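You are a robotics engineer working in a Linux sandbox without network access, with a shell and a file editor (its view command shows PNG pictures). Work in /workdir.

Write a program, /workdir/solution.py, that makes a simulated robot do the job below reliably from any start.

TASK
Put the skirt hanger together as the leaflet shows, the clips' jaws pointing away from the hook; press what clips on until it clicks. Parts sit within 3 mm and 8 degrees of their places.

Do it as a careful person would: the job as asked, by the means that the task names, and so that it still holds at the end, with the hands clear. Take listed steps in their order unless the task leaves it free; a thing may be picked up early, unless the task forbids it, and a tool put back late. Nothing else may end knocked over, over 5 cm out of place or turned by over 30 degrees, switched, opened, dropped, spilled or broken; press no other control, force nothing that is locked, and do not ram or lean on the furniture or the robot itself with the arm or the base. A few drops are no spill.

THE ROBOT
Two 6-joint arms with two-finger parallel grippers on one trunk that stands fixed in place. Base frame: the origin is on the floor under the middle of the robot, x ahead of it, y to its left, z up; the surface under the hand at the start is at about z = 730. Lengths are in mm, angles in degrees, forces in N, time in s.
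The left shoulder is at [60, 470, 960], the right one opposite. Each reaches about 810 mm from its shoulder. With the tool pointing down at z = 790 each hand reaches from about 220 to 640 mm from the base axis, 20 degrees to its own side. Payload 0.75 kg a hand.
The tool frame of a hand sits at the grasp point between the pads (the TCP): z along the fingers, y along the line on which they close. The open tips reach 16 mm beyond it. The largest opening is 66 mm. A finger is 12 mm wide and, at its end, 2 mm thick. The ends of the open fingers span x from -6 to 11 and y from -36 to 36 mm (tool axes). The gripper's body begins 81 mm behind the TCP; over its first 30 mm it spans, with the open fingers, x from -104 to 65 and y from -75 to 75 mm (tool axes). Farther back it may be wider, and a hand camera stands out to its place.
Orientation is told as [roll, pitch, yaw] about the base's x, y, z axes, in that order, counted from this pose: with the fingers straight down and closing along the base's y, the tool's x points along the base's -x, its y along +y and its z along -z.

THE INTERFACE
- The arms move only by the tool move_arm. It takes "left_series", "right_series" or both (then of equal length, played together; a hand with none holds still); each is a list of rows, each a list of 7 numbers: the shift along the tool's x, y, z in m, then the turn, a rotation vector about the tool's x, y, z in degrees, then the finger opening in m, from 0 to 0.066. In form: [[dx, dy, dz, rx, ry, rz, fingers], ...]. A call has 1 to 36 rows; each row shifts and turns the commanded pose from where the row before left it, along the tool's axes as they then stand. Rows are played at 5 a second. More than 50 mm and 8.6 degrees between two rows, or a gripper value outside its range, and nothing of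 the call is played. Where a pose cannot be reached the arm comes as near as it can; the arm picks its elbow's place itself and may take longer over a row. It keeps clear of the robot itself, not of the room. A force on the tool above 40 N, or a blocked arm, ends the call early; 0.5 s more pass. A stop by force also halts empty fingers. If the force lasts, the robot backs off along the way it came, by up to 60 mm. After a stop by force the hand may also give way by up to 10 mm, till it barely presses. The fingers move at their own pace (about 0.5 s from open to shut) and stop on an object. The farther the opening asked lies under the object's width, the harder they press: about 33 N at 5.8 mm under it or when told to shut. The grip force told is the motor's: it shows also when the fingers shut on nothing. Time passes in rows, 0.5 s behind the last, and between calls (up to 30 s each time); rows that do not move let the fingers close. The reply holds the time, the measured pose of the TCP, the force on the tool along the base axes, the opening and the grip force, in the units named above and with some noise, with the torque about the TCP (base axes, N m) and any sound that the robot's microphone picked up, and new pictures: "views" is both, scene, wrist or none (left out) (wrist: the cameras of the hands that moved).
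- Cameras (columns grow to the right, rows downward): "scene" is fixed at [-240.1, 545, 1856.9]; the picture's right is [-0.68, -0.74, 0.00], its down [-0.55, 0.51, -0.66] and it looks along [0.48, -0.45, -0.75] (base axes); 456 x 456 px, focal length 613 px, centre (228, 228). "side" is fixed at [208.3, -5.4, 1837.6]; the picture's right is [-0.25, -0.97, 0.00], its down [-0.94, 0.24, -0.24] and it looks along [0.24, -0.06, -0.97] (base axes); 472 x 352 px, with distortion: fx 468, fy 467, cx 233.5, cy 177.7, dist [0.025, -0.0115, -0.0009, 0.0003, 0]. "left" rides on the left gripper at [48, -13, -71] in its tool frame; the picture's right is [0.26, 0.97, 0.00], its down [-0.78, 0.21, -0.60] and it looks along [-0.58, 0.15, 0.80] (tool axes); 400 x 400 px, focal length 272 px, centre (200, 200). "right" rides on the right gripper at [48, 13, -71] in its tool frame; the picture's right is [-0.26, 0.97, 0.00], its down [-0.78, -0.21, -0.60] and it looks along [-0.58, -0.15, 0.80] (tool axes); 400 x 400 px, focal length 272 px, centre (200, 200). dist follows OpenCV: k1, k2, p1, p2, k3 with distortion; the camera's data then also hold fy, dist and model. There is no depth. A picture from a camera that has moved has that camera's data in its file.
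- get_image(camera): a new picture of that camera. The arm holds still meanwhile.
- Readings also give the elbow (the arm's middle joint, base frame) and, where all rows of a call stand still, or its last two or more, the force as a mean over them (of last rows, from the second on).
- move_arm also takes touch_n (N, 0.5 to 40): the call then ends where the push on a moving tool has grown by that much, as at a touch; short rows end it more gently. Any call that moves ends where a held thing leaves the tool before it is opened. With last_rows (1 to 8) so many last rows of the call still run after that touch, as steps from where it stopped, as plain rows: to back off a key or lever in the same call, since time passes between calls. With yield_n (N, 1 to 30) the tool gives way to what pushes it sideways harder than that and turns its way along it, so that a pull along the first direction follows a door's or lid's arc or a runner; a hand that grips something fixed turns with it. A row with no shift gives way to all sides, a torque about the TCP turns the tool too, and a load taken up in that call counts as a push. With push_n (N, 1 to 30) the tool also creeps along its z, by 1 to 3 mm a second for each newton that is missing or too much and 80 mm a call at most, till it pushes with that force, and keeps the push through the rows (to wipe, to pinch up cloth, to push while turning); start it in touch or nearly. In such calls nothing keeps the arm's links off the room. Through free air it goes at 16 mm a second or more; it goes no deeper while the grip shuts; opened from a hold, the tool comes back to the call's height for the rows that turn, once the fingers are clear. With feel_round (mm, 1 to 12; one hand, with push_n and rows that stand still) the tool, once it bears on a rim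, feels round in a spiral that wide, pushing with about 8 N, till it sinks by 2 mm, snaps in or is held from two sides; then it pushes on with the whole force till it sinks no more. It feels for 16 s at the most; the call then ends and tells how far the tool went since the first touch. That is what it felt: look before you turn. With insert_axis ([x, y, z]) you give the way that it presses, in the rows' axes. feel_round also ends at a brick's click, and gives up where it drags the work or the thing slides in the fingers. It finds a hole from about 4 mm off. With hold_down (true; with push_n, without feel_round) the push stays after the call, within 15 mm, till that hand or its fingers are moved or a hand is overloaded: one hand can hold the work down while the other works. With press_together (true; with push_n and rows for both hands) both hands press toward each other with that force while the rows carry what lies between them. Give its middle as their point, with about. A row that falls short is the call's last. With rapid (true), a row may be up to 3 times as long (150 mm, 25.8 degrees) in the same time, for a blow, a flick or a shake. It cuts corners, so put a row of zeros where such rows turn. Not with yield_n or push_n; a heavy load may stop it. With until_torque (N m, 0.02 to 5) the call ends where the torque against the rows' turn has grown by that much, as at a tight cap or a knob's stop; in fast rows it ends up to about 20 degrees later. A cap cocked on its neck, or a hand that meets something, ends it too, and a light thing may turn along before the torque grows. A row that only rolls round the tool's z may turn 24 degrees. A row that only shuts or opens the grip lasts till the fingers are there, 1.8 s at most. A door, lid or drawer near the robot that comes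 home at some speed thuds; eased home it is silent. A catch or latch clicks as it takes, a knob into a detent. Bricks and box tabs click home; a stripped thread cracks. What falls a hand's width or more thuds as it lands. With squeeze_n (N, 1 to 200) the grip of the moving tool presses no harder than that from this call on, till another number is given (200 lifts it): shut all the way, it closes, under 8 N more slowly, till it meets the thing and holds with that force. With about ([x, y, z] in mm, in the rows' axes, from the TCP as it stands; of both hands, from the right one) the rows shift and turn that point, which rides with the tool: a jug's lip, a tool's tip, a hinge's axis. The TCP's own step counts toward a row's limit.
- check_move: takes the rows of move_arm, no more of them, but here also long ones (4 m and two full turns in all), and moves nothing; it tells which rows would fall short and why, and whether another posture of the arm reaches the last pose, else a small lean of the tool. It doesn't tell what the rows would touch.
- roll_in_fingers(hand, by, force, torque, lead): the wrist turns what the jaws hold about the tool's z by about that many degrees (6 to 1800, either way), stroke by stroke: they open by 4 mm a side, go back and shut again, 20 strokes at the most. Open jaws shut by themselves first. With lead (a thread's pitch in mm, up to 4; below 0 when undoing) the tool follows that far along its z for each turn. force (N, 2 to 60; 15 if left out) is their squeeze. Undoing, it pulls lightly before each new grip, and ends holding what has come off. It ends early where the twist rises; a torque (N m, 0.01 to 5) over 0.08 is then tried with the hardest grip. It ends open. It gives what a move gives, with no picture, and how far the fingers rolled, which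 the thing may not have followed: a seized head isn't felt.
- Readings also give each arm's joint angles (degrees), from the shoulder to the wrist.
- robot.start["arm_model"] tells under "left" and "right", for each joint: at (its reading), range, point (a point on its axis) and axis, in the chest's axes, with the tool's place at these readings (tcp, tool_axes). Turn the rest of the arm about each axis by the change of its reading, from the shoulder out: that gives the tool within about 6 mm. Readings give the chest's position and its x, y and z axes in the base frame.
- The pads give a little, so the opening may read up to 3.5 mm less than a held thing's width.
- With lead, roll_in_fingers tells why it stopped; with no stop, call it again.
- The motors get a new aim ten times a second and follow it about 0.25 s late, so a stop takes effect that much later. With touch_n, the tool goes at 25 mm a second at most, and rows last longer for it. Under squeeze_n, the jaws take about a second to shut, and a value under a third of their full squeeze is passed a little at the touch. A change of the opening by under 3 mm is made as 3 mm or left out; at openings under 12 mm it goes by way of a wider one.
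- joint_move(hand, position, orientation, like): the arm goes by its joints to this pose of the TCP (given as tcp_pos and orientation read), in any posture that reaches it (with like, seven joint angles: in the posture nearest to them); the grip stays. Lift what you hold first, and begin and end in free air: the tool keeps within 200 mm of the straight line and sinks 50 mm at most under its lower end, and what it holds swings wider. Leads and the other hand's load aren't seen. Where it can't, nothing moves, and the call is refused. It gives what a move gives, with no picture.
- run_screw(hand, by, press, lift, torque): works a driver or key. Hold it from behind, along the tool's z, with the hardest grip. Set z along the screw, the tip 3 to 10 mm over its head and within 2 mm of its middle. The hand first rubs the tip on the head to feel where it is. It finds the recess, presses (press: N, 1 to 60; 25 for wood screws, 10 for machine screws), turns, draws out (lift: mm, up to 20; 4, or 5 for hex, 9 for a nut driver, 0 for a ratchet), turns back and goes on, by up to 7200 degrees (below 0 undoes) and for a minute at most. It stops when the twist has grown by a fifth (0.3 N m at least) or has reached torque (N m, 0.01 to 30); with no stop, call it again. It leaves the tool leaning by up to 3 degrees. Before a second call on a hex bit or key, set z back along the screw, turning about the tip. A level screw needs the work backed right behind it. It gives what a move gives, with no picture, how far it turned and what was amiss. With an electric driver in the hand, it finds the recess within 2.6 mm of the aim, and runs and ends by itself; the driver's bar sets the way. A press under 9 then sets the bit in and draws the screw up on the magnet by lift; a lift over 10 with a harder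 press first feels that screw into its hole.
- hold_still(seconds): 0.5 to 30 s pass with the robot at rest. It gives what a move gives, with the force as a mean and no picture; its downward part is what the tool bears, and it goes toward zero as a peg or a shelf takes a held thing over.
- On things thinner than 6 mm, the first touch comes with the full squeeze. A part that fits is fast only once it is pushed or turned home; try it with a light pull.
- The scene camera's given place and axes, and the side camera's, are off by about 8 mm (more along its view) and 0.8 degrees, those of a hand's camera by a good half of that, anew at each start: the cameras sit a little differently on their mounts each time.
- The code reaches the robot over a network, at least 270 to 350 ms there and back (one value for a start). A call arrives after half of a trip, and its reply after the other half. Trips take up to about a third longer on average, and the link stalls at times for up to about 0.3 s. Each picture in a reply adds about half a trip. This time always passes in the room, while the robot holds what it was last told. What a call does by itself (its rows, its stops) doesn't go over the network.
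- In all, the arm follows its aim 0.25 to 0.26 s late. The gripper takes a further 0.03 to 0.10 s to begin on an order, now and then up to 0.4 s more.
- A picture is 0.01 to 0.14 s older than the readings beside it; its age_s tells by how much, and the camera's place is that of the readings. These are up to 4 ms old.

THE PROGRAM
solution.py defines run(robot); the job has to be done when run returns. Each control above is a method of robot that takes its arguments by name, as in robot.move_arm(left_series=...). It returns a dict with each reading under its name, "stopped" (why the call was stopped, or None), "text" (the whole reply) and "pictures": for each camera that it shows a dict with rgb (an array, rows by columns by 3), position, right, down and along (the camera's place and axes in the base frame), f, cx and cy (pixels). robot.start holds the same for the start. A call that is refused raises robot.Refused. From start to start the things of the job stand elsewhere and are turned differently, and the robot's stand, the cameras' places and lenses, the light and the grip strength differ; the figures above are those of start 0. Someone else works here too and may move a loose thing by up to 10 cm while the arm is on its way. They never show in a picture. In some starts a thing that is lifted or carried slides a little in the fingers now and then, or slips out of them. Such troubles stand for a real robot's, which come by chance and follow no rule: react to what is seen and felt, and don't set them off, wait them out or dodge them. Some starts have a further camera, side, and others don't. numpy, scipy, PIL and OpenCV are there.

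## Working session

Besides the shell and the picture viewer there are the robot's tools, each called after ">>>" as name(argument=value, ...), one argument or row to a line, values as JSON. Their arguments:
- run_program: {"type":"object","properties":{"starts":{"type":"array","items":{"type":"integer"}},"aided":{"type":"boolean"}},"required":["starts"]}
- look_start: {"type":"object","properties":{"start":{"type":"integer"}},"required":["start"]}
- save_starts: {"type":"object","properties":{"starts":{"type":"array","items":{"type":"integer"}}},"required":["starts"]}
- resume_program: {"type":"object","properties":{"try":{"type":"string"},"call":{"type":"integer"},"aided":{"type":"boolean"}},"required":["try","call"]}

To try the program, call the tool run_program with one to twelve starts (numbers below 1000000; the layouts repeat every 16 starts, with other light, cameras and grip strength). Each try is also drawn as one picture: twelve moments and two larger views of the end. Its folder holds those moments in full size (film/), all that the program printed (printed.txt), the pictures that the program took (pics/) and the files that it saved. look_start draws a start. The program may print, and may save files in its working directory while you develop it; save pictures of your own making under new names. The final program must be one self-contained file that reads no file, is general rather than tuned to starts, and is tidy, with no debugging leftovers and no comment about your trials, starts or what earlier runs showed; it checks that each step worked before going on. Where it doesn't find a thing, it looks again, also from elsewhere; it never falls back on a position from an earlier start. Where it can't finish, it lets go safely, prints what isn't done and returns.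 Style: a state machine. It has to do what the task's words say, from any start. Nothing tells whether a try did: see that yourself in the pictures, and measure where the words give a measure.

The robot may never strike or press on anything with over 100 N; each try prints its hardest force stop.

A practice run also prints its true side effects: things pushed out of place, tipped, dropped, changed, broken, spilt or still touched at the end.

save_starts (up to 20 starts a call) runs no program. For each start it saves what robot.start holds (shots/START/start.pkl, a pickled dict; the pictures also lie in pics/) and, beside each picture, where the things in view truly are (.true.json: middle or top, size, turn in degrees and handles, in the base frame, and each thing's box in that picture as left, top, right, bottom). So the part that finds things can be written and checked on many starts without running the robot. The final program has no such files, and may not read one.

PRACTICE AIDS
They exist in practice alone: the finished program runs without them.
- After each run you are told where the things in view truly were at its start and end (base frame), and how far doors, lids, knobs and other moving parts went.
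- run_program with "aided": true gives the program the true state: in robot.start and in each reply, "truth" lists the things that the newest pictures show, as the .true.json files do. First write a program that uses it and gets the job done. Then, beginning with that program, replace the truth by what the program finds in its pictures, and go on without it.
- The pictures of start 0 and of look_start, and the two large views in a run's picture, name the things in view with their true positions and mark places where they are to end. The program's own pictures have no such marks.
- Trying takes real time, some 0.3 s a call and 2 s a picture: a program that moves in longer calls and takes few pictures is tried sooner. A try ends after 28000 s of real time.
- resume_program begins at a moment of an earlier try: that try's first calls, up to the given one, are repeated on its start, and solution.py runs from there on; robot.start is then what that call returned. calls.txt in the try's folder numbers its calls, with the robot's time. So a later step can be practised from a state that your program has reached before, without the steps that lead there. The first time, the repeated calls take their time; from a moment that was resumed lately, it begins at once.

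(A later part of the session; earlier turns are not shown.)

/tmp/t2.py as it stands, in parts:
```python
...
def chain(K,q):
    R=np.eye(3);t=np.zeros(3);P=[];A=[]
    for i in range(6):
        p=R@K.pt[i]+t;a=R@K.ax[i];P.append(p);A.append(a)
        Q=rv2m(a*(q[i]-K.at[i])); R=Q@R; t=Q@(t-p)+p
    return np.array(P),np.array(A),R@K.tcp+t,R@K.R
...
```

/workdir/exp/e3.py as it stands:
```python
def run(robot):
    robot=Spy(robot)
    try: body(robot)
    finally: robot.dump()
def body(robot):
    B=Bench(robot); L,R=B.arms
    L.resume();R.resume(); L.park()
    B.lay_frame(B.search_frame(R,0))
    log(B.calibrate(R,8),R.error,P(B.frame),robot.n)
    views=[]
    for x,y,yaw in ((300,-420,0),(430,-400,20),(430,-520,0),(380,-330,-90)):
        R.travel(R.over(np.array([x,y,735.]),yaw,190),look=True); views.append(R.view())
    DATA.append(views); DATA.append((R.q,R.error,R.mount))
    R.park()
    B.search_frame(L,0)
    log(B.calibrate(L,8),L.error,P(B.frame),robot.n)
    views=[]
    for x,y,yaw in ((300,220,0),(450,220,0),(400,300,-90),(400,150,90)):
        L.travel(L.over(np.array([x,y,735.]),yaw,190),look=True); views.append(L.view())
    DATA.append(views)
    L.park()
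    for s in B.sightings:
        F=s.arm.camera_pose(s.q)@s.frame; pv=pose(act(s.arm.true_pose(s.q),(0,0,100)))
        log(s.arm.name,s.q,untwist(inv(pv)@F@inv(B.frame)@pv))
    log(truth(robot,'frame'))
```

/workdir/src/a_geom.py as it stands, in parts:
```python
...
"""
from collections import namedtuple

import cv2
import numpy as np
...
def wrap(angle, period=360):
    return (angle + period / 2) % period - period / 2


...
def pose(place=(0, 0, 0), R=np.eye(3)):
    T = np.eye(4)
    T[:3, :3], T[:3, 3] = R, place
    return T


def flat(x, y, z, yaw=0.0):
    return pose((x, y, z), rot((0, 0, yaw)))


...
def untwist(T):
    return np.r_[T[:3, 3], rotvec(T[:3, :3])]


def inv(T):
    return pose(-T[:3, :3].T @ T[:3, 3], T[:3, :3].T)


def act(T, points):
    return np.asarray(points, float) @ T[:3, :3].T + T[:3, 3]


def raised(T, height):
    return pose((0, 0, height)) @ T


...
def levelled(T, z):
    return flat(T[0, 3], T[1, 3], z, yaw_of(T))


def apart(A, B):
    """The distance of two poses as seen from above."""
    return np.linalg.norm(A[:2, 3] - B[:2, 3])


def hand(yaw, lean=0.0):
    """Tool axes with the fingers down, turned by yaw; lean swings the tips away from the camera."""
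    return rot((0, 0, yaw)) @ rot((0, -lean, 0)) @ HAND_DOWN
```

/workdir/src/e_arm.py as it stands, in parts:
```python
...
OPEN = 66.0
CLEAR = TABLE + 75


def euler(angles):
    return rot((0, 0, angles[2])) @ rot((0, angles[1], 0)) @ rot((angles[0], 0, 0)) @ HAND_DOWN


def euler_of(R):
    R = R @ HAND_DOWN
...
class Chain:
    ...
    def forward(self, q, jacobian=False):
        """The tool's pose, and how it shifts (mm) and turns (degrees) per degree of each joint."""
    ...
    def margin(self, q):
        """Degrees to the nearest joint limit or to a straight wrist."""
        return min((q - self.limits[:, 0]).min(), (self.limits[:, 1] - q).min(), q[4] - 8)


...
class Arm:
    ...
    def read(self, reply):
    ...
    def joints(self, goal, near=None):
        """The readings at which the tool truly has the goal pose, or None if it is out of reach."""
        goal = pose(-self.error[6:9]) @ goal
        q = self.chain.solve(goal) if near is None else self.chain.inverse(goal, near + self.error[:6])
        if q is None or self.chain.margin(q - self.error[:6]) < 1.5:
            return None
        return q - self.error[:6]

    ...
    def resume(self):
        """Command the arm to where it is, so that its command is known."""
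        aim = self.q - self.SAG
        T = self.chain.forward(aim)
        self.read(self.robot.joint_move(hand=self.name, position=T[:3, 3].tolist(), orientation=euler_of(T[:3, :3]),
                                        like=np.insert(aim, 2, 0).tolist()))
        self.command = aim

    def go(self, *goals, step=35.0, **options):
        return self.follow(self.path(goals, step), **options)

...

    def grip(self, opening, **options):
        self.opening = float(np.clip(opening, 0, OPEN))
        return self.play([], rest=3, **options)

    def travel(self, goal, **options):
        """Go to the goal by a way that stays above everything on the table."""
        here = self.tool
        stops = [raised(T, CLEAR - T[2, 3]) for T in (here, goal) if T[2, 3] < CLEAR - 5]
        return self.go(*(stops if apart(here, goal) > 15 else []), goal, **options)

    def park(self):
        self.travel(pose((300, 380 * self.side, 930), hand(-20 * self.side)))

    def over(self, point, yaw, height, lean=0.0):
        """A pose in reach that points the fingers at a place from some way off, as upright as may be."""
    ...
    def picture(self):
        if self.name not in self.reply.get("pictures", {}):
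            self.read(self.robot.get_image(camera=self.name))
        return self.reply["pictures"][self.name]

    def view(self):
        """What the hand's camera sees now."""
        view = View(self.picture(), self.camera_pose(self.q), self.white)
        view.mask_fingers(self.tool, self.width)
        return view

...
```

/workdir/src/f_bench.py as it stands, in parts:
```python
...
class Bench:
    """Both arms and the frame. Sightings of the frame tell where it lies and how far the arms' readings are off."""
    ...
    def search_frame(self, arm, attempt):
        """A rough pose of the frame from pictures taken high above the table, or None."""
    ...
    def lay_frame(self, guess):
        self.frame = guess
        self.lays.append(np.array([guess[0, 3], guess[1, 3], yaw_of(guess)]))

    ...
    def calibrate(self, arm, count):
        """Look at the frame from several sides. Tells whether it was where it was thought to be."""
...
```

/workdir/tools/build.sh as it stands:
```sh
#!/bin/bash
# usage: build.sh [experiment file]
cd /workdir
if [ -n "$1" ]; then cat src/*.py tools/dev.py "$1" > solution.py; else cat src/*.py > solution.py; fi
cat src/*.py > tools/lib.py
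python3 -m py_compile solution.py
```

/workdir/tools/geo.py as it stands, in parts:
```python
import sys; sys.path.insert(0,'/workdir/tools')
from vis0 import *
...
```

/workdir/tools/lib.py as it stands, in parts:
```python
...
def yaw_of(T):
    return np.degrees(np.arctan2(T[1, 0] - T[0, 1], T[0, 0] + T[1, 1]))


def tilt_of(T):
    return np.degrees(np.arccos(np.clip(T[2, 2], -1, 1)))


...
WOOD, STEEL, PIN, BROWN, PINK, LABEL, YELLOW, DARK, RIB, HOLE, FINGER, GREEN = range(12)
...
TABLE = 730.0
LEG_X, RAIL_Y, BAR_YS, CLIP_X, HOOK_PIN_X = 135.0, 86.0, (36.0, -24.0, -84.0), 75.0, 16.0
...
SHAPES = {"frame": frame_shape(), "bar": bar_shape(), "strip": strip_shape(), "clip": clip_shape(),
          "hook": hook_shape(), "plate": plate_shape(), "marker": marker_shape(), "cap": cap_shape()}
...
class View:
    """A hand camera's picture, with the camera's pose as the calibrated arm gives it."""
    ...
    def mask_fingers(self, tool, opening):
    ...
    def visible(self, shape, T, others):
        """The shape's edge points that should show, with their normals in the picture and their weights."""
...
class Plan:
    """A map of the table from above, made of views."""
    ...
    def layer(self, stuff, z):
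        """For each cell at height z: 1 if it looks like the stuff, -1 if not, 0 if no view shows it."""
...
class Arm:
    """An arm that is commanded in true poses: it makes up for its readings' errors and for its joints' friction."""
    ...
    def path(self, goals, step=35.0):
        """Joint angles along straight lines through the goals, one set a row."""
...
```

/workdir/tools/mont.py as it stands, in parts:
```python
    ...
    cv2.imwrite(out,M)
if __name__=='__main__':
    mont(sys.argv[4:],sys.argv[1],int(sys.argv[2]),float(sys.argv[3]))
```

```bash
cd /workdir && cat runs/009_start0/out.txt runs/009_start5/out.txt; cat > tools/dev.py <<'E'

# ---- DEV
import builtins, pickle, traceback, time as _time
LOGF=open('out.txt','w'); DATA=[]; VIEWS=[]; FITS=[]; SPY=[]
def log(*a):
    builtins.print('#%d'%(SPY[0].n if SPY else 0),*[np.round(x,2) if isinstance(x,(np.ndarray,float,np.floating)) else x for x in a],file=LOGF); LOGF.flush()
np.set_printoptions(suppress=True,linewidth=220,precision=2)
class Spy:
    def __init__(s,robot): s.r=robot; s.start=robot.start; s.Refused=robot.Refused; s.n=0; s.calls=[('start',{},robot.start)]; SPY[:]=[s]
    def __getattr__(s,k):
        def f(**kw):
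            r=getattr(s.r,k)(**kw); s.n+=1; s.calls.append((k,kw,r))
            extra={a:b for a,b in r.items() if not any(a.startswith(p) for p in('left_','right_','chest','time','text','pictures','truth','stopped')) and 'joints allow' not in a}
            if r.get('stopped') or extra: log('     t=%s'%r.get('time'),k,'STOP' if r.get('stopped') else '',r.get('stopped') or '',extra)
            return r
        return f
    def dump(s):
        pickle.dump((s.calls,DATA,VIEWS,FITS),open('log.pkl','wb'))
def truth(robot,name=None):
    for k,kw,r in reversed(robot.calls):
        if r.get('truth'):
            t=r['truth']; t=t['things'] if isinstance(t,dict) else t
            return [x for x in t if name is None or name in x['name']]
    return []
def P(T): return '(%.1f %.1f %.1f y%.1f t%.1f)'%(*T[:3,3],yaw_of(T),tilt_of(T))
_view=Arm.view
def _spy_view(self):
    v=_view(self); v.id=len(VIEWS)
    VIEWS.append(dict(n=SPY[0].n,arm=self.name,camera=v.camera,white=v.white,tool=self.tool,width=self.width,q=self.q,error=self.error,picture=self.reply['pictures'][self.name]))
    return v
Arm.view=_spy_view
_fit=View.fit
def _spy_fit(self,shape,guess,sigma,pivot=None,others=()):
    f=_fit(self,shape,guess,sigma,pivot,others)
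    if hasattr(self,'id'):
        nm=lambda s:[k for k in SHAPES if SHAPES[k] is s][0]
        FITS.append(dict(view=self.id,shape=nm(shape),guess=guess,sigma=np.array(sigma),pivot=pivot,others=[(nm(s),T) for s,T in others],pose=f.pose,share=f.share,seen=f.seen))
    return f
View.fit=_spy_fit
def dev_run(robot,body):
    robot=Spy(robot)
    try: body(robot)
    except Exception: log(traceback.format_exc())
    robot.dump()
E
cat > tools/see.py <<'E'
"""python3 tools/see.py RUN [first_call last_call [scale [cols]]]: montage of the views with the fits drawn in."""
import sys,pickle
sys.path.insert(0,'/workdir/tools')
from lib import *
np.set_printoptions(suppress=True,linewidth=220,precision=2)
def load(run): return pickle.load(open(f'/workdir/runs/{run}/log.pkl','rb'))
def mkview(d):
    v=View(d['picture'],d['camera'],d['white']); v.mask_fingers(d['tool'],d['width']); return v
def draw(im,v,shape,T,others,s,col):
    i,uv,n,w,c=v.visible(shape,T,others)
    for p in (uv+0.5)*s-0.5: cv2.circle(im,(int(round(p[0]*16)),int(round(p[1]*16))),8 if s<1.5 else 12,col,-1,cv2.LINE_AA,4)
def tile(d,fits,s,crop=None):
    v=mkview(d); im=cv2.resize(d['picture']['rgb'],None,fx=s,fy=s,interpolation=cv2.INTER_CUBIC).copy()
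    for f in fits: draw(im,v,SHAPES[f['shape']],f['pose'],[(SHAPES[a],b) for a,b in f['others']],s,(0,255,0) if f['share']>.6 else (255,0,0))
    if crop: im=im[int(crop[1]*s):int(crop[3]*s),int(crop[0]*s):int(crop[2]*s)].copy()
    cv2.putText(im,'#%d %s '%(d['n'],d['arm'][0])+' '.join('%s%.2f'%(f['shape'][0],f['share']) for f in fits[:5]),(2,12),0,0.42,(255,255,0),1,cv2.LINE_AA)
    return im
def sheet(ims,cols,out='/workdir/v/m.png'):
    h=max(i.shape[0] for i in ims); w=max(i.shape[1] for i in ims); rows=(len(ims)+cols-1)//cols
    M=np.zeros((rows*h,min(cols,len(ims))*w,3),np.uint8)
    for k,i in enumerate(ims): M[k//cols*h:k//cols*h+i.shape[0],k%cols*w:k%cols*w+i.shape[1]]=i
    cv2.imwrite(out,M[...,::-1])
if __name__=='__main__':
    a=sys.argv; calls,DATA,V,F=load(a[1]); lo,hi=(int(a[2]),int(a[3])) if len(a)>3 else (0,10**6)
    s=float(a[4]) if len(a)>4 else 0.8; cols=int(a[5]) if len(a)>5 else 4
    crop=[int(x) for x in a[6].split(',')] if len(a)>6 else None
    seen={}
    for k,d in enumerate(V):
        if lo<=d['n']<=hi: seen.setdefault((d['n'],d['arm']),[d,[]])[1].extend(f for f in F if f['view']==k)
    print(len(seen),'views'); sheet([tile(d,f,s,crop) for d,f in list(seen.values())[:24]],cols)
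E
sed -i 's/^    robot=Spy(robot)$/    dev_run(robot,body)/; /^    try: body(robot)$/d; /^    finally: robot.dump()$/d; s/DATA.append(views); DATA.append((R.q,R.error,R.mount))/pass/; s/DATA.append(views)/pass/' exp/e3.py; tools/build.sh exp/e3.py
```

```text
search 0.77 [430. -56.] -89.9
sight right 369.61 0.9 [ -0.9   -4.92 -13.2    3.09  -2.93  -1.16]
sight right 288.11 0.87 [ 7.81 -4.94 -0.09 -0.44  0.58 -0.  ]
sight right 434.41 0.74 [ 0.78 -2.94 -3.9   0.31 -0.19 -0.16]
sight right 529.91 0.91 [ 0.6   1.59  0.33  0.17 -0.26 -0.07]
sight right 395.98 0.83 [-0.13  1.13 -1.07  0.22 -0.08 -0.  ]
sight right 458.12 0.86 [-0.46  0.72  0.12  0.27  0.1  -0.12]
sight right 533.65 0.81 [ 0.37  0.14 -1.48  0.23 -0.36 -0.03]
sight right 523.99 0.84 [ 0.91  0.35 -0.7   0.01 -0.15 -0.15]
True [ 0.35 -0.34 -0.34  3.8   2.04 -2.07 -1.36 -0.13 -2.84 -0.2  -0.04 -0.05] (391.7 -39.1 730.0 y-88.5 t0.0) 14
search 0.77 [412. -78.] -87.84
sight left 367.77 0.87 [31.97  6.15 -2.96 -0.95 -3.11 -1.95]
sight left 392.52 0.89 [-0.92  2.43 -1.11  0.07 -0.08  0.02]
sight left 445.24 0.83 [-4.37 -1.68 -2.02 -0.16  0.08  0.03]
sight left 374.53 0.79 [-0.48 -0.39  0.55  0.11  0.31  0.09]
sight left 437.7 0.9 [-0.44 -0.81 -0.05 -0.64 -0.18 -0.16]
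sight left 499.63 0.78 [-0.92 -0.33 -0.3  -0.17 -0.12 -0.18]
sight left 518.12 0.9 [ 0.73 -0.8   0.53 -0.48 -0.01 -0.04]
sight left 391.44 0.83 [ 0.47 -0.55 -1.34  0.09 -0.2  -0.12]
True [-0.05  0.48 -0.45 -1.22  3.34 -0.21 -3.72  1.78  0.7   0.15  0.08  0.  ] (400.5 -44.8 730.0 y-89.5 t0.0) 32
right [  30.7    43.92   45.25    3.84   93.96 -128.09] [ 0.75  0.72  2.73 -0.26 -0.04  0.18]
right [ 53.84   0.29 121.95 -15.42  39.75  31.22] [-1.29 -0.75  0.04 -0.14  0.13 -0.09]
right [ 71.67  46.24  58.05 -22.43  64.6  131.57] [ 0.05  0.53 -1.89 -0.18 -0.36 -0.04]
right [ 40.5   42.56  73.79 -10.56  63.18 -75.89] [ 0.44 -0.75  1.12 -0.19 -0.02 -0.05]
right [ 36.71  22.78 110.18  17.87  42.98 -85.15] [ 0.79 -0.05 -0.44 -0.11 -0.15 -0.04]
right [ 26.89  32.77  90.23  19.17  49.96 -78.44] [ 0.5   0.42  0.63  0.11 -0.28 -0.08]
right [ 52.11  51.19  52.76   0.38  52.74 129.67] [ 0.3   0.06 -1.12 -0.2  -0.26 -0.  ]
right [ 46.9   25.65 101.93  -4.    51.16 -33.28] [ 0.02 -0.66 -0.3  -0.14 -0.   -0.14]
left [ 78.55  53.87  39.89 -25.26  71.6  135.59] [-0.64 -1.5   0.28  0.06  0.1   0.21]
left [ 38.49  45.87  47.61   9.62  81.95 -79.59] [ 0.41  0.4  -0.23 -0.04  0.16 -0.14]
left [ 51.44  21.86 104.76   6.61  34.55 -17.08] [ 0.02  0.02  0.04  0.09  0.14 -0.03]
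left [  57.27   51.63   61.76   -1.61   22.66 -132.45] [ 0.18  0.42  0.41  0.37 -0.22  0.15]
left [ 56.58  54.62  56.87   3.23  25.19 117.25] [-0.57  0.27 -0.04 -0.22  0.45 -0.1 ]
left [ 54.83  37.51  70.3   -0.45  73.69 -23.58] [ 0.04  0.96 -0.05 -0.05  0.2  -0.14]
left [ 56.42  60.32  35.94   2.29  50.14 141.27] [-0.46 -0.52  0.16 -0.05  0.41 -0.03]
left [ 39.35  41.7   78.52  13.9   44.22 -41.18] [-0.26 -0.58 -1.37 -0.16 -0.04 -0.09]
[{'name': 'hanger frame', 'centre': [410.0, -50.0, 741.0], 'size': [292.0, 197.0, 22.0], 'yaw': -90.0, 'tilt': 0, 'foot_top_z': [730.0, 751.0]}]
search 0.72 [428. -76.] -32.16
sight right 510.77 0.83 [ 7.6   8.38 -1.25 -2.95  0.63 -1.2 ]
sight right 469.71 0.89 [-1.23  4.   -0.65  0.13 -0.27  0.06]
sight right 424.63 0.86 [ 1.19 -2.27 -0.81 -0.    0.3   0.08]
sight right 440.34 0.82 [-1.12 -0.89 -0.58 -0.18  0.06 -0.08]
sight right 318.91 0.78 [ 0.16 -0.88 -1.02 -0.   -0.04  0.03]
sight right 297.95 0.78 [ 0.03 -1.1  -0.39 -0.16 -0.1   0.02]
sight right 494.93 0.88 [ 0.53  0.61 -0.08  0.29 -0.18 -0.11]
sight right 446.37 0.82 [ 0.31  0.25  0.08 -0.15 -0.06  0.04]
True [ 0.08 -0.32 -0.09 -0.11 -2.25  1.27 -0.37 -0.03 -3.06  0.09  0.21  0.03] (450.8 -58.3 730.0 y-34.3 t0.0) 15
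search 0.89 [458. -60.] -34.23
sight left 320.18 0.94 [-0.43 -8.94  0.71  3.08 -1.94 -1.9 ]
sight left 486.01 0.9 [ 1.68  2.73  0.45  0.3  -0.8  -0.1 ]
sight left 465.89 0.83 [-0.25  0.81 -0.05  0.2   0.02  0.03]
sight left 472.48 0.86 [ 3.37  0.54 -1.2   0.17 -0.4  -0.  ]
sight left 531.46 0.78 [-0.48  0.37  0.19  0.01  0.02 -0.05]
sight left 355.3 0.85 [ 0.54 -1.47 -0.77  0.25 -0.06 -0.3 ]
sight left 305.83 0.92 [ 1.48  1.79  2.01  0.16 -0.16  0.35]
sight left 350.72 0.91 [-0.11  1.67 -0.07  0.31  0.52  0.14]
True [-1.44 -0.51  1.05  3.44  0.69  0.19  3.6   0.1   4.13  0.31  0.14 -0.  ] (443.2 -56.2 730.0 y-33.8 t0.0) 32
right [  41.52   38.41   60.21   -7.08   66.22 -134.54] [ 0.92 -0.31  0.4   0.04  0.04  0.03]
right [ 62.52  51.83  36.54  -6.91  86.37 102.05] [-0.51  0.3  -0.29 -0.12 -0.1   0.04]
right [ 67.82  37.74  81.27 -17.74  62.11  86.03] [ 0.29  0.03 -0.05  0.1   0.06 -0.01]
right [59.51 34.98 71.84 -1.26 75.27 68.41] [-0.88  0.26 -0.   -0.07  0.13 -0.03]
right [ 65.64  25.93 100.29 -17.67  42.23  47.19] [-0.11 -0.5  -0.8   0.01 -0.01  0.01]
right [ 28.52  37.82  73.77   9.4   63.6  -51.72] [-0.18 -0.36  0.12 -0.13  0.    0.05]
right [ 67.61  46.86  59.46 -20.88  63.93 120.18] [ 0.61  0.2  -0.12  0.14 -0.26 -0.1 ]
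right [59.81 54.1  47.93 -3.66 69.1  62.4 ] [ 0.22 -0.01 -0.19 -0.14  0.04  0.04]
left [ 57.98  44.45  61.23 -12.58  37.96 124.55] [ 0.67 -1.34 -0.43  0.39 -0.03  0.33]
left [ 52.28  28.96  78.69  -1.79  66.26 -14.68] [-0.9   0.02 -0.33  0.04 -0.02  0.04]
left [ 71.59  38.5   72.63 -16.9   60.23  60.17] [ 0.27  0.25 -0.37  0.15 -0.06 -0.08]
left [ 52.05  22.76 105.1   -0.45  30.74  -7.53] [ 0.95 -0.18 -1.93 -0.02 -0.4   0.06]
left [65.1  49.45 53.94 -4.07 74.58 39.33] [ 0.13  0.36 -0.03  0.04 -0.06 -0.07]
left [ 76.43  45.17  58.88 -23.11  74.63  92.03] [-0.05 -0.72 -1.35  0.22 -0.28 -0.24]
left [  42.23   46.91   59.83   14.28   79.85 -118.79] [ 0.99  0.21  1.34  0.   -0.25  0.24]
left [ 41.15  31.94  80.65  15.93  64.29 -88.12] [0.58 0.61 1.18 0.44 0.15 0.09]
[{'name': 'hanger frame', 'centre': [443.0, -58.0, 741.0], 'size': [292.0, 197.0, 22.0], 'yaw': -34.0, 'tilt': 0, 'foot_top_z': [730.0, 751.0]}]
```

```bash
cd /workdir && python3 - <<'E'
s=open('src/e_arm.py').read()
s=s.replace('''"""Degrees to the nearest joint limit or to a straight wrist."""
        return min((q - self.limits[:, 0]).min(), (self.limits[:, 1] - q).min(), q[4] - 8)''','''"""Degrees to the nearest joint limit, to a straight elbow or to a straight wrist."""
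        return min((q - self.limits[:, 0]).min(), (self.limits[:, 1] - q).min(), q[2] - 33, q[4] - 8)''')
s=s.replace('''    def grip(self, opening''','''    def settle(self, goal, within=1.0, tries=3, **options):
        """Go to the goal, and again while the hand has come to rest too far off it."""
        done = self.go(goal, step=8, **options)
        for _ in range(tries - 1):
            if done and np.linalg.norm((self.tool - goal)[:3, 3] * (1, 1, 0.7)) > within:
                done = self.go(goal, **options)
        return done

    def grip(self, opening''')
s=s.replace('''CLEAR = TABLE + 75
''','''CLEAR = TABLE + 75
TIP = np.array([3.8, 0.0, 15.7])


def pinch(point, yaw, lean=0.0):
    """The tool's pose that brings the middle of the fingers' ends to a point."""
    return pose(point, hand(yaw, lean)) @ pose(-TIP)
''')
open('src/e_arm.py','w').write(s)
s=open('src/f_bench.py').read()
s=s.rstrip('\n')+'''

    def survey(self, arm, wide=False):
        """A map of the table on the arm's side."""
        middle = 240 if arm is self.left else -430
        spots = [(290, -70, 0), (290, 70, 0), (430, -80, 0), (430, 50, 0), (530, -20, 0)]
        views = []
        for x, y, turn in spots:
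            goal = arm.over(np.array([x, middle + y, TABLE]), turn, 230)
            if goal is not None:
                arm.travel(goal, look=True)
                views.append(arm.view())
        return Plan(views)

    def frame_way(self, goal, lane):
        """Poses that take the frame to the goal; it is turned in the middle of the lane between the trays."""
        (x, y), yaw = self.frame[:2, 3], yaw_of(self.frame)
        end = np.array([*goal[:2, 3], yaw + wrap(yaw_of(goal) - yaw)])
        corners = [np.array([x, y, yaw]), end]
        if abs(end[2] - yaw) > 8:
            corners[1:1] = np.array([(x, lane, yaw), (end[0], lane, yaw), (end[0], lane, end[2])])
        way = corners[:1]
        for a, b in zip(corners, corners[1:]):
            count = int(np.abs((b - a) / (25, 25, 8)).max() + 0.8)
            way += [a + (b - a) * (k + 1) / count for k in range(count)]
        return [flat(x, y, TABLE, yaw) for x, y, yaw in way]

    def frame_hold(self, way):
        """The arm and the grasp that take the frame farthest along a way, the wood's width there, and how far."""
        spots = [(k * LEG_X, y, 90, 17.6) for k in (-1, 1) for y in (-54, 6, 56)]
        spots += [(x, RAIL_Y, 0, 25) for x in (-105, -55, 55, 105)]
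        best, merit = None, 0
        for arm, (x, y, yaw, width), turn, lean in product(self.arms, spots, (0, 180), (0, 20, -20)):
            grasp = pinch((x, y, 1.5 + 0.08 * abs(lean)), yaw + turn, lean)
            q = arm.joints(way[0] @ grasp)
            if q is None or act(way[0], (x, y, 0))[0] > 500 or arm.joints(raised(way[0] @ grasp, 60)) is None:
                continue
            reached, margin = 0, 20
            while reached < len(way) and q is not None and arm.chain.margin(q) > 4:
                reached, margin = reached + 1, min(margin, arm.chain.margin(q))
                q = arm.joints(way[reached % len(way)] @ grasp, q)
            if reached - 1 + 0.03 * margin - 0.02 * abs(lean) > merit:
                best, merit = (arm, grasp, width, reached), reached - 1 + 0.03 * margin - 0.02 * abs(lean)
        return best

    def see_frame(self, arm, sigma, pivot=None, others=()):
        """Bring the frame's pose up to date from the arm's picture. Tells whether it was seen."""
        fit = arm.view().fit(SHAPES["frame"], self.frame, sigma, pivot, others)
        log("see frame", arm.name, fit.seen, fit.share, untwist(inv(self.frame) @ fit.pose))
        if fit.share > 0.6 and fit.seen > 40:
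            self.frame = fit.pose
            return True
        return False

    def drag_frame(self, way):
        """Take the frame along a way as far as one grasp allows. Tells whether it was seen afterwards."""
        arm, grasp, width, reached = self.frame_hold(way)
        log("drag", arm.name, P(grasp), reached, len(way))
        self.other(arm).park()
        arm.opening = OPEN
        arm.travel(raised(self.frame @ grasp, 50), look=True)
        if not self.see_frame(arm, (3, 3, 2, 0.5, 0.5, 1), pose(act(self.frame @ grasp, TIP))):
            return False
        arm.opening = width + 20
        arm.go(raised(self.frame @ grasp, 12))
        arm.settle(self.frame @ grasp, 1.5)
        arm.grip(0)
        held = inv(arm.tool) @ self.frame
        log("gripped", arm.width, P(held))
        if abs(arm.width - width) < 4:
            rise = self.frame[2, 3] - TABLE
            arm.go(*(raised(T, rise) @ inv(held) for T in way[1:reached]), step=15)
        log("dragged", arm.width, arm.force)
        self.frame = levelled(arm.tool @ held, TABLE)
        arm.grip(width + 20)
        arm.go(raised(arm.tool, 25))
        arm.opening = OPEN
        arm.go(raised(arm.tool, 45), look=True)
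        seen = self.see_frame(arm, (4, 4, 2, 0.5, 0.5, 3), pose(act(self.frame @ grasp, TIP)))
        self.frame = levelled(self.frame, TABLE)
        return seen

    def other(self, arm):
        return self.right if arm is self.left else self.left


'''
open('src/f_bench.py','w').write(s)
s=open('src/a_geom.py').read()
s=s.replace("from collections import namedtuple\n","from collections import namedtuple\nfrom itertools import product\n")
open('src/a_geom.py','w').write(s)
E
cat > exp/e4.py <<'E'
def run(robot):
    dev_run(robot,body)
def body(robot):
    B=Bench(robot); L,R=B.arms
    L.resume();R.resume(); L.park()
    B.lay_frame(B.search_frame(R,0))
    log(B.calibrate(R,7),R.error,P(B.frame),robot.n)
    pr=B.survey(R)
    R.park()
    B.search_frame(L,0)
    log(B.calibrate(L,7),L.error,P(B.frame),robot.n)
    pl=B.survey(L)
    e=[]
    for p in (pr,pl):
        g=p.layer(GREEN,TABLE+6)>0.5
        ys=p.Y[:,0][g.sum(1)>50]; xs=p.X[0][g.sum(0)>50]; e.append((ys.min(),ys.max(),xs.min(),xs.max()))
    log(e)
    lane=(e[0][1]+e[1][0])/2
    goal=flat(360,min(-95,e[1][0]-170),TABLE,-90)
    for k in range(5):
        log('frame',P(B.frame),truth(robot,'frame'))
        if apart(B.frame,goal)<8 and abs(wrap(yaw_of(B.frame)+90))<4: break
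        log(B.drag_frame(B.frame_way(goal,lane)))
    L.park();R.park()
E
tools/build.sh exp/e4.py
```

```text
(no output)
```

>>> run_program(
  starts=[1,2,6,10],
  aided=true,
)

```text
start 1: the program ran to its end; ended at 240 s after 91 calls; force stops 0; side effects: none; picture: runs/010_start1/film.png
truly, at the start (base frame, mm): hanger frame middle [434.0, -60.0, 741.0], turned -20.0 degrees; clip bar middle [450.0, 180.0, 748.0], turned 0.0 degrees; clip bar middle [450.0, 223.0, 748.0], turned 0.0 degrees; clip bar middle [450.0, 266.0, 748.0], turned 0.0 degrees; side strip middle [450.0, 310.0, 747.0], turned -90.0 degrees; side strip middle [450.0, 356.0, 747.0], turned -90.0 degrees; skirt clip middle [334.0, -331.0, 745.0], turned -82.0 degrees; skirt clip middle [339.0, -404.0, 745.0], turned -91.0 degrees; skirt clip middle [344.0, -480.0, 745.0], turned -84.0 degrees; skirt clip middle [412.0, -325.0, 745.0], turned -82.0 degrees; skirt clip middle [405.0, -414.0, 745.0], turned -96.0 degrees; skirt clip middle [422.0, -475.0, 745.0], turned -84.0 degrees; hanger hook middle [534.0, -336.0, 746.0], turned -86.0 degrees; head plate middle [480.0, -455.0, 739.0], turned -86.0 degrees; size marker middle [531.0, -452.0, 743.0], turned -86.0 degrees; corner cap middle [580.0, -419.0, 742.0], turned 4.0 degrees
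truly, at the end (base frame, mm): hanger frame middle [376.0, -65.0, 741.0], turned -20.0 degrees; clip bar middle [450.0, 180.0, 748.0], turned 0.0 degrees; clip bar middle [450.0, 223.0, 748.0], turned 0.0 degrees; clip bar middle [450.0, 266.0, 748.0], turned 0.0 degrees; side strip middle [450.0, 310.0, 747.0], turned -90.0 degrees; side strip middle [450.0, 356.0, 747.0], turned -90.0 degrees; skirt clip middle [334.0, -331.0, 745.0], turned -82.0 degrees; skirt clip middle [339.0, -404.0, 745.0], turned -91.0 degrees; skirt clip middle [344.0, -480.0, 745.0], turned -84.0 degrees; skirt clip middle [412.0, -325.0, 745.0], turned -82.0 degrees; skirt clip middle [405.0, -414.0, 745.0], turned -96.0 degrees; skirt clip middle [422.0, -475.0, 745.0], turned -84.0 degrees; hanger hook middle [534.0, -336.0, 746.0], turned -86.0 degrees; head plate middle [480.0, -455.0, 739.0], turned -86.0 degrees; size marker middle [531.0, -452.0, 743.0], turned -86.0 degrees; corner cap middle [580.0, -419.0, 742.0], turned 4.0 degrees

start 2: the program ran to its end; ended at 265 s after 97 calls; force stops 0; side effects: none; picture: runs/010_start2/film.png
truly, at the start (base frame, mm): hanger frame middle [418.0, -64.0, 741.0], turned -132.0 degrees; clip bar middle [450.0, 180.0, 748.0], turned 0.0 degrees; clip bar middle [450.0, 223.0, 748.0], turned 0.0 degrees; clip bar middle [450.0, 266.0, 748.0], turned 0.0 degrees; side strip middle [450.0, 310.0, 747.0], turned -90.0 degrees; side strip middle [450.0, 356.0, 747.0], turned -90.0 degrees; skirt clip middle [335.0, -321.0, 745.0], turned -86.0 degrees; skirt clip middle [335.0, -394.0, 745.0], turned -95.0 degrees; skirt clip middle [335.0, -470.0, 745.0], turned -88.0 degrees; skirt clip middle [413.0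, -321.0, 745.0], turned -86.0 degrees; skirt clip middle [408.0, -394.0, 745.0], turned -27.0 degrees; skirt clip middle [413.0, -470.0, 745.0], turned -88.0 degrees; hanger hook middle [534.0, -340.0, 746.0], turned -90.0 degrees; head plate middle [472.0, -455.0, 739.0], turned -90.0 degrees; size marker middle [523.0, -455.0, 743.0], turned -90.0 degrees; corner cap middle [563.0, -462.0, 742.0], turned -109.0 degrees
truly, at the end (base frame, mm): hanger frame middle [377.0, -58.0, 741.0], turned -133.0 degrees; clip bar middle [450.0, 180.0, 748.0], turned 0.0 degrees; clip bar middle [450.0, 223.0, 748.0], turned 0.0 degrees; clip bar middle [450.0, 266.0, 748.0], turned 0.0 degrees; side strip middle [450.0, 310.0, 747.0], turned -90.0 degrees; side strip middle [450.0, 356.0, 747.0], turned -90.0 degrees; skirt clip middle [335.0, -321.0, 745.0], turned -86.0 degrees; skirt clip middle [335.0, -394.0, 745.0], turned -95.0 degrees; skirt clip middle [335.0, -470.0, 745.0], turned -88.0 degrees; skirt clip middle [413.0, -321.0, 745.0], turned -86.0 degrees; skirt clip middle [408.0, -394.0, 745.0], turned -27.0 degrees; skirt clip middle [413.0, -470.0, 745.0], turned -88.0 degrees; hanger hook middle [534.0, -340.0, 746.0], turned -90.0 degrees; head plate middle [472.0, -455.0, 739.0], turned -90.0 degrees; size marker middle [523.0, -455.0, 743.0], turned -90.0 degrees; corner cap middle [563.0, -462.0, 742.0], turned -109.0 degrees

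start 6: the program ran to its end; ended at 182 s after 49 calls; force stops 0; side effects: none; picture: runs/010_start6/film.png
truly, at the start (base frame, mm): hanger frame middle [353.0, -116.0, 741.0], turned -81.0 degrees; clip bar middle [400.0, 130.0, 748.0], turned 0.0 degrees; clip bar middle [400.0, 173.0, 748.0], turned 0.0 degrees; clip bar middle [400.0, 216.0, 748.0], turned 0.0 degrees; side strip middle [400.0, 260.0, 747.0], turned -90.0 degrees; side strip middle [400.0, 306.0, 747.0], turned -90.0 degrees; skirt clip middle [285.0, -371.0, 745.0], turned -86.0 degrees; skirt clip middle [285.0, -444.0, 745.0], turned -95.0 degrees; skirt clip middle [285.0, -520.0, 745.0], turned -88.0 degrees; skirt clip middle [365.0, -385.0, 745.0], turned 135.0 degrees; skirt clip middle [363.0, -444.0, 745.0], turned -95.0 degrees; skirt clip middle [363.0, -520.0, 745.0], turned -88.0 degrees; hanger hook middle [484.0, -390.0, 746.0], turned -90.0 degrees; head plate middle [422.0, -505.0, 739.0], turned -90.0 degrees; size marker middle [473.0, -505.0, 743.0], turned -90.0 degrees; corner cap middle [525.0, -475.0, 742.0], turned 0.0 degrees
truly, at the end (base frame, mm): hanger frame middle [360.0, -100.0, 741.0], turned -89.0 degrees; clip bar middle [400.0, 130.0, 748.0], turned 0.0 degrees; clip bar middle [400.0, 173.0, 748.0], turned 0.0 degrees; clip bar middle [400.0, 216.0, 748.0], turned 0.0 degrees; side strip middle [400.0, 260.0, 747.0], turned -90.0 degrees; side strip middle [400.0, 306.0, 747.0], turned -90.0 degrees; skirt clip middle [285.0, -371.0, 745.0], turned -86.0 degrees; skirt clip middle [285.0, -444.0, 745.0], turned -95.0 degrees; skirt clip middle [285.0, -520.0, 745.0], turned -88.0 degrees; skirt clip middle [365.0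, -385.0, 745.0], turned 135.0 degrees; skirt clip middle [363.0, -444.0, 745.0], turned -95.0 degrees; skirt clip middle [363.0, -520.0, 745.0], turned -88.0 degrees; hanger hook middle [484.0, -390.0, 746.0], turned -90.0 degrees; head plate middle [422.0, -505.0, 739.0], turned -90.0 degrees; size marker middle [473.0, -505.0, 743.0], turned -90.0 degrees; corner cap middle [525.0, -475.0, 742.0], turned 0.0 degrees

start 10: the program ran to its end; ended at 172 s after 48 calls; force stops 0; side effects: none; picture: runs/010_start10/film.png
truly, at the start (base frame, mm): hanger frame middle [390.0, -46.0, 741.0], turned -40.0 degrees; clip bar middle [400.0, 180.0, 748.0], turned 0.0 degrees; clip bar middle [400.0, 223.0, 748.0], turned 0.0 degrees; clip bar middle [400.0, 266.0, 748.0], turned 0.0 degrees; side strip middle [400.0, 310.0, 747.0], turned -90.0 degrees; side strip middle [400.0, 356.0, 747.0], turned -90.0 degrees; skirt clip middle [284.0, -324.0, 745.0], turned -86.0 degrees; skirt clip middle [283.0, -397.0, 745.0], turned -95.0 degrees; skirt clip middle [283.0, -474.0, 745.0], turned -88.0 degrees; skirt clip middle [362.0, -325.0, 745.0], turned -86.0 degrees; skirt clip middle [361.0, -398.0, 745.0], turned -95.0 degrees; skirt clip middle [361.0, -474.0, 745.0], turned -88.0 degrees; hanger hook middle [483.0, -345.0, 746.0], turned -90.0 degrees; head plate middle [420.0, -459.0, 739.0], turned -90.0 degrees; size marker middle [471.0, -460.0, 743.0], turned -90.0 degrees; corner cap middle [523.0, -430.0, 742.0], turned 0.0 degrees
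truly, at the end (base frame, mm): hanger frame middle [366.0, -98.0, 741.0], turned -91.0 degrees; clip bar middle [400.0, 180.0, 748.0], turned 0.0 degrees; clip bar middle [400.0, 223.0, 748.0], turned 0.0 degrees; clip bar middle [400.0, 266.0, 748.0], turned 0.0 degrees; side strip middle [400.0, 310.0, 747.0], turned -90.0 degrees; side strip middle [400.0, 356.0, 747.0], turned -90.0 degrees; skirt clip middle [284.0, -324.0, 745.0], turned -86.0 degrees; skirt clip middle [283.0, -397.0, 745.0], turned -95.0 degrees; skirt clip middle [283.0, -474.0, 745.0], turned -88.0 degrees; skirt clip middle [362.0, -325.0, 745.0], turned -86.0 degrees; skirt clip middle [361.0, -398.0, 745.0], turned -95.0 degrees; skirt clip middle [361.0, -474.0, 745.0], turned -88.0 degrees; hanger hook middle [483.0, -345.0, 746.0], turned -90.0 degrees; head plate middle [420.0, -459.0, 739.0], turned -90.0 degrees; size marker middle [471.0, -460.0, 743.0], turned -90.0 degrees; corner cap middle [523.0, -430.0, 742.0], turned 0.0 degrees
```

```bash
cd /workdir && for s in 1 2 6; do echo == $s; grep -v "sight\|search" runs/010_start$s/out.txt | cut -c1-220 | head -32; done
```

```text
== 1
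#14 True [ 0.07  0.2   0.28 -1.55 -0.57  0.29 -0.85 -1.05  0.07  0.1   0.04  0.01] (435.7 -64.6 730.0 y-20.5 t0.0) 14
#32 True [ 0.29  0.37 -0.56  0.09 -0.62  1.24 -0.74 -0.87  2.22  0.04  0.39 -0.03] (434.9 -63.9 730.0 y-20.4 t0.0) 32
#37 [(np.float64(-532.0), np.float64(-278.0), np.float64(294.0), np.float64(612.0)), (np.float64(136.0), np.float64(386.0), np.float64(294.0), np.float64(612.0))]
#37 frame (434.9 -63.9 730.0 y-20.4 t0.0) [{'name': 'hanger frame', 'centre': [434.0, -60.0, 741.0], 'size': [292.0, 197.0, 22.0], 'yaw': -20.0, 'tilt': 0, 'foot_top_z': [730.0, 751.0]}]
#37 drag left (-135.0 9.8 17.2 y0.0 t180.0) 15 15
#39 see frame left 266.94 0.95 [ 0.52 -0.12  2.02 -0.51 -0.33  0.13]
#44 gripped 17.1 (11.1 -136.7 14.1 y103.0 t179.7)
#45      t=165.5 move_arm   {'left hand out of reach, approached as far as the arm can': "row 6 (row 6: the arm would meet the robot's body; short by 6.0 mm and 0.0 degrees)"}
#46 dragged 17.1 [ 0.  -0.3  3.3]
#49 see frame left 255.06 0.94 [-1.55  0.42  1.07 -0.33 -0.43  0.26]
#49 True
#49 frame (376.9 -69.2 730.0 y-20.0 t0.0) [{'name': 'hanger frame', 'centre': [376.0, -65.0, 741.0], 'size': [292.0, 197.0, 22.0], 'yaw': -20.0, 'tilt': 0, 'foot_top_z': [730.0, 751.0]}]
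#49 drag left (-135.0 2.2 17.2 y0.0 t180.0) 12 12
#51 see frame left 229.06 0.94 [-0.11  1.84  0.82  0.21 -0.58  0.02]
#53      t=181.1 move_arm   {'left hand out of reach, approached as far as the arm can': "row 1 (row 1: the arm would meet the robot's body; short by 6.0 mm and 0.0 degrees)"}
#56 gripped 0.0 (-2.3 133.0 29.3 y-115.3 t179.9)
#56 dragged 0.0 [ 1.  -2.1  2.4]
#59 see frame left 223.6 0.93 [ 0.31 -0.02  0.03  0.26 -0.45 -0.05]
#59 True
#59 frame (377.8 -67.6 730.0 y-20.0 t0.0) [{'name': 'hanger frame', 'centre': [376.0, -65.0, 741.0], 'size': [292.0, 197.0, 22.0], 'yaw': -20.0, 'tilt': 0, 'foot_top_z': [730.0, 751.0]}]
#59 drag left (-135.0 2.2 17.2 y0.0 t180.0) 12 12
#61 see frame left 219.3 0.94 [-0.19 -0.08  0.58  0.27 -0.56  0.03]
#63      t=195.8 move_arm   {'left hand out of reach, approached as far as the arm can': "row 3 (row 3: the arm would meet the robot's body; short by 6.0 mm and 0.0 degrees)"}
#66 gripped 0.0 (-7.3 138.4 26.6 y18.1 t178.4)
#66 dragged 0.0 [-2.5  8.3  3.6]
#69 see frame left 261.79 0.9 [ 0.2  -0.38 -0.13  0.22 -0.83 -0.15]
#69 True
#69 frame (377.6 -68.0 730.0 y-20.1 t0.0) [{'name': 'hanger frame', 'centre': [376.0, -65.0, 741.0], 'size': [292.0, 197.0, 22.0], 'yaw': -20.0, 'tilt': 0, 'foot_top_z': [730.0, 751.0]}]
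#69 drag left (-135.0 2.2 17.2 y0.0 t180.0) 12 12
#71 see frame left 227.03 0.95 [-0.28  0.26  0.29  0.28 -0.48  0.16]
#76 gripped 0.0 (-9.2 138.5 25.9 y11.5 t178.3)
#76 dragged 0.0 [-1.7  4.7  3.5]
== 2
#14 True [-0.02 -0.26  0.46  0.38  1.76 -1.51  1.37  0.65  0.66 -0.21  0.28 -0.03] (410.3 -62.4 730.0 y-132.0 t0.0) 14
#32 True [ 0.41 -0.05 -0.56  2.92 -3.98  1.84 -2.78  2.78 -0.66  0.07  0.22 -0.04] (421.6 -73.6 730.0 y-133.3 t0.0) 32
#37 [(np.float64(-516.0), np.float64(-266.0), np.float64(284.0), np.float64(602.0)), (np.float64(130.0), np.float64(380.0), np.float64(300.0), np.float64(620.0))]
#37 frame (421.6 -73.6 730.0 y-133.3 t0.0) [{'name': 'hanger frame', 'centre': [418.0, -64.0, 741.0], 'size': [292.0, 197.0, 22.0], 'yaw': -132.0, 'tilt': 0, 'foot_top_z': [730.0, 751.0]}]
#37 drag right (135.0 -50.2 17.2 y0.0 t180.0) 12 12
#39 see frame right 325.45 0.85 [-0.18 -0.02 -0.09  0.39  0.3  -0.  ]
#42 gripped 17.2 (-50.3 136.2 16.8 y-0.6 t179.7)
#43      t=184.3 move_arm   {'right hand out of reach, approached as far as the arm can': "row 6 (row 6: the arm would meet the robot's body; short by 8.0 mm and 0.0 degrees)"}
#44 dragged 17.2 [ 0.5 -1.  -0.6]
#47 see frame right 313.73 0.79 [ 0.87  0.35 -0.5   0.31  0.1  -0.05]
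#47 True
#47 frame (378.9 -66.2 730.0 y-133.1 t0.0) [{'name': 'hanger frame', 'centre': [375.0, -58.0, 741.0], 'size': [292.0, 197.0, 22.0], 'yaw': -132.0, 'tilt': 0, 'foot_top_z': [730.0, 751.0]}]
#47 drag right (135.0 -50.2 17.2 y0.0 t180.0) 9 9
#49 see frame right 328.25 0.82 [ 0.34 -0.11 -0.23  0.16  0.06  0.03]
#54 gripped 17.2 (-51.9 131.3 20.4 y85.6 t179.6)
#55      t=201.8 move_arm   {'right hand out of reach, approached as far as the arm can': "row 1 (row 1: the arm would meet the robot's body; short by 7.0 mm and 1.0 degrees)"}
#56 dragged 17.2 [-0.4 -0.5 -0.5]
#59 see frame right 314.41 0.81 [-3.15  1.37 -0.03  0.32  0.22 -0.39]
#59 True
#59 frame (380.6 -64.2 730.0 y-133.7 t0.0) [{'name': 'hanger frame', 'centre': [377.0, -56.0, 741.0], 'size': [292.0, 197.0, 22.0], 'yaw': -133.0, 'tilt': 0, 'foot_top_z': [730.0, 751.0]}]
#59 drag right (135.0 -50.2 17.2 y0.0 t180.0) 9 9
#61 see frame right 326.94 0.75 [ 0.24  0.05 -0.26  0.19  0.07 -0.08]
#66 gripped 17.2 (-51.5 132.4 18.7 y87.6 t179.6)
#67      t=218.5 move_arm   {'right hand out of reach, approached as far as the arm can': "row 1 (row 1: the arm would meet the robot's body; short by 6.0 mm and 0.0 degrees)"}
#68 dragged 17.2 [ 0.7 -0.6 -0.2]
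#71 see frame right 312.09 0.79 [-2.26  1.21 -0.3   0.35  0.26 -0.28]
#71 True
#71 frame (381.5 -62.8 730.0 y-134.1 t0.0) [{'name': 'hanger frame', 'centre': [378.0, -54.0, 741.0], 'size': [292.0, 197.0, 22.0], 'yaw': -133.0, 'tilt': 0, 'foot_top_z': [730.0, 751.0]}]
#71 drag right (135.0 -50.2 17.2 y0.0 t180.0) 10 10
#73 see frame right 330.84 0.8 [0.04 0.11 0.24 0.17 0.26 0.  ]
#78 gripped 17.2 (-51.5 132.2 18.9 y43.4 t179.6)
#79      t=235.7 move_arm   {'right hand out of reach, approached as far as the arm can': "row 2 (row 2: the arm would meet the robot's body; short by 7.0 mm and 0.0 degrees)"}
== 6
#14 True [ 1.23  0.19 -0.47 -3.49  1.68 -2.05 -2.98  4.22 -1.71 -0.04  0.36 -0.05] (345.3 -113.8 730.0 y-80.8 t0.0) 14
#31 True [ 1.11  0.33 -0.51 -3.39 -0.89 -1.42 -4.62 -0.73 -0.33  0.21  0.07  0.03] (350.6 -114.1 730.0 y-81.2 t0.0) 31
#36 [(np.float64(-566.0), np.float64(-318.0), np.float64(232.0), np.float64(550.0)), (np.float64(94.0), np.float64(340.0), np.float64(240.0), np.float64(556.0))]
#36 frame (350.6 -114.1 730.0 y-81.2 t0.0) [{'name': 'hanger frame', 'centre': [353.0, -116.0, 741.0], 'size': [292.0, 197.0, 22.0], 'yaw': -81.0, 'tilt': 0, 'foot_top_z': [730.0, 751.0]}]
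#36 drag left (-135.0 -50.2 17.2 y0.0 t180.0) 4 4
#38 see frame left 335.65 0.8 [-0.13  0.79 -2.53  1.07  0.06 -0.17]
#43 gripped 17.2 (-50.0 -134.3 20.9 y87.4 t179.7)
#44 dragged 17.2 [ 4.5 -8.6 -2.7]
#47 see frame left 324.22 0.8 [-0.04  0.18 -2.13  1.03 -0.06  0.19]
#47 True
#47 frame (356.9 -97.5 730.0 y-89.8 t0.0) [{'name': 'hanger frame', 'centre': [360.0, -100.0, 741.0], 'size': [292.0, 197.0, 22.0], 'yaw': -89.0, 'tilt': 0, 'foot_top_z': [730.0, 751.0]}]
```

```bash
cd /workdir && cat > exp/e5.py <<'E'
def run(robot):
    dev_run(robot,body)
def body(robot):
    import re
    B=Bench(robot); L,R=B.arms
    L.resume();R.resume(); L.park(); R.park()
    for A in (R,L):
        A.go(pose((380,100*A.side,850),hand(-45*A.side)))
        here=A.chain.forward(A.command)
        first=True
        for z in (750,830):
          for y in (-450,-330,-220,-110,0,80):
            y=y*-A.side; out=[]
            for yaw in (-90,-45,0,45,90,135,180):
                yaw*=-A.side
                w=[here,pose((380,y,z),hand(-45*A.side)),pose((340,y,z),hand(yaw))]+[pose((x,y,z),hand(yaw)) for x in (150,)]
                rows=[[*(r[:3]/1000).tolist(),*r[3:].tolist(),0.03] for r in [untwist(inv(a)@b) for a,b in zip(w,w[1:])]]
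                r=robot.r.check_move(**{A.name+'_series':rows})
                if first: log(r['text']); first=False
                m=re.findall(r"row (\d)[^:]*: ([^;]*); short by ([\d.]+) mm and ([\d.]+)",r['text'])
                DATA.append((A.name,z,y,yaw,r['text']))
                out.append('%d:'%yaw+','.join('%s%s%.0f'%(a,'B' if 'body' in b else 'o',150+float(c)) for a,b,c,d in m))
            log(A.name,z,y,*out)
        A.park()
E
tools/build.sh exp/e5.py
```

```text
(no output)
```

>>> run_program(
  starts=[1],
  aided=true,
)

```text
start 1: the program ran to its end; ended at 72 s after 176 calls; force stops 0; side effects: none; picture: runs/011_start1/film.png
truly, at the start (base frame, mm): hanger frame middle [434.0, -60.0, 741.0], turned -20.0 degrees; clip bar middle [450.0, 180.0, 748.0], turned 0.0 degrees; clip bar middle [450.0, 223.0, 748.0], turned 0.0 degrees; clip bar middle [450.0, 266.0, 748.0], turned 0.0 degrees; side strip middle [450.0, 310.0, 747.0], turned -90.0 degrees; side strip middle [450.0, 356.0, 747.0], turned -90.0 degrees; skirt clip middle [334.0, -331.0, 745.0], turned -82.0 degrees; skirt clip middle [339.0, -404.0, 745.0], turned -91.0 degrees; skirt clip middle [344.0, -480.0, 745.0], turned -84.0 degrees; skirt clip middle [412.0, -325.0, 745.0], turned -82.0 degrees; skirt clip middle [405.0, -414.0, 745.0], turned -96.0 degrees; skirt clip middle [422.0, -475.0, 745.0], turned -84.0 degrees; hanger hook middle [534.0, -336.0, 746.0], turned -86.0 degrees; head plate middle [480.0, -455.0, 739.0], turned -86.0 degrees; size marker middle [531.0, -452.0, 743.0], turned -86.0 degrees; corner cap middle [580.0, -419.0, 742.0], turned 4.0 degrees
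truly, at the end (base frame, mm): hanger frame middle [434.0, -60.0, 741.0], turned -20.0 degrees; clip bar middle [450.0, 180.0, 748.0], turned 0.0 degrees; clip bar middle [450.0, 223.0, 748.0], turned 0.0 degrees; clip bar middle [450.0, 266.0, 748.0], turned 0.0 degrees; side strip middle [450.0, 310.0, 747.0], turned -90.0 degrees; side strip middle [450.0, 356.0, 747.0], turned -90.0 degrees; skirt clip middle [334.0, -331.0, 745.0], turned -82.0 degrees; skirt clip middle [339.0, -404.0, 745.0], turned -91.0 degrees; skirt clip middle [344.0, -480.0, 745.0], turned -84.0 degrees; skirt clip middle [412.0, -325.0, 745.0], turned -82.0 degrees; skirt clip middle [405.0, -414.0, 745.0], turned -96.0 degrees; skirt clip middle [422.0, -475.0, 745.0], turned -84.0 degrees; hanger hook middle [534.0, -336.0, 746.0], turned -86.0 degrees; head plate middle [480.0, -455.0, 739.0], turned -86.0 degrees; size marker middle [531.0, -452.0, 743.0], turned -86.0 degrees; corner cap middle [580.0, -419.0, 742.0], turned 4.0 degrees
```

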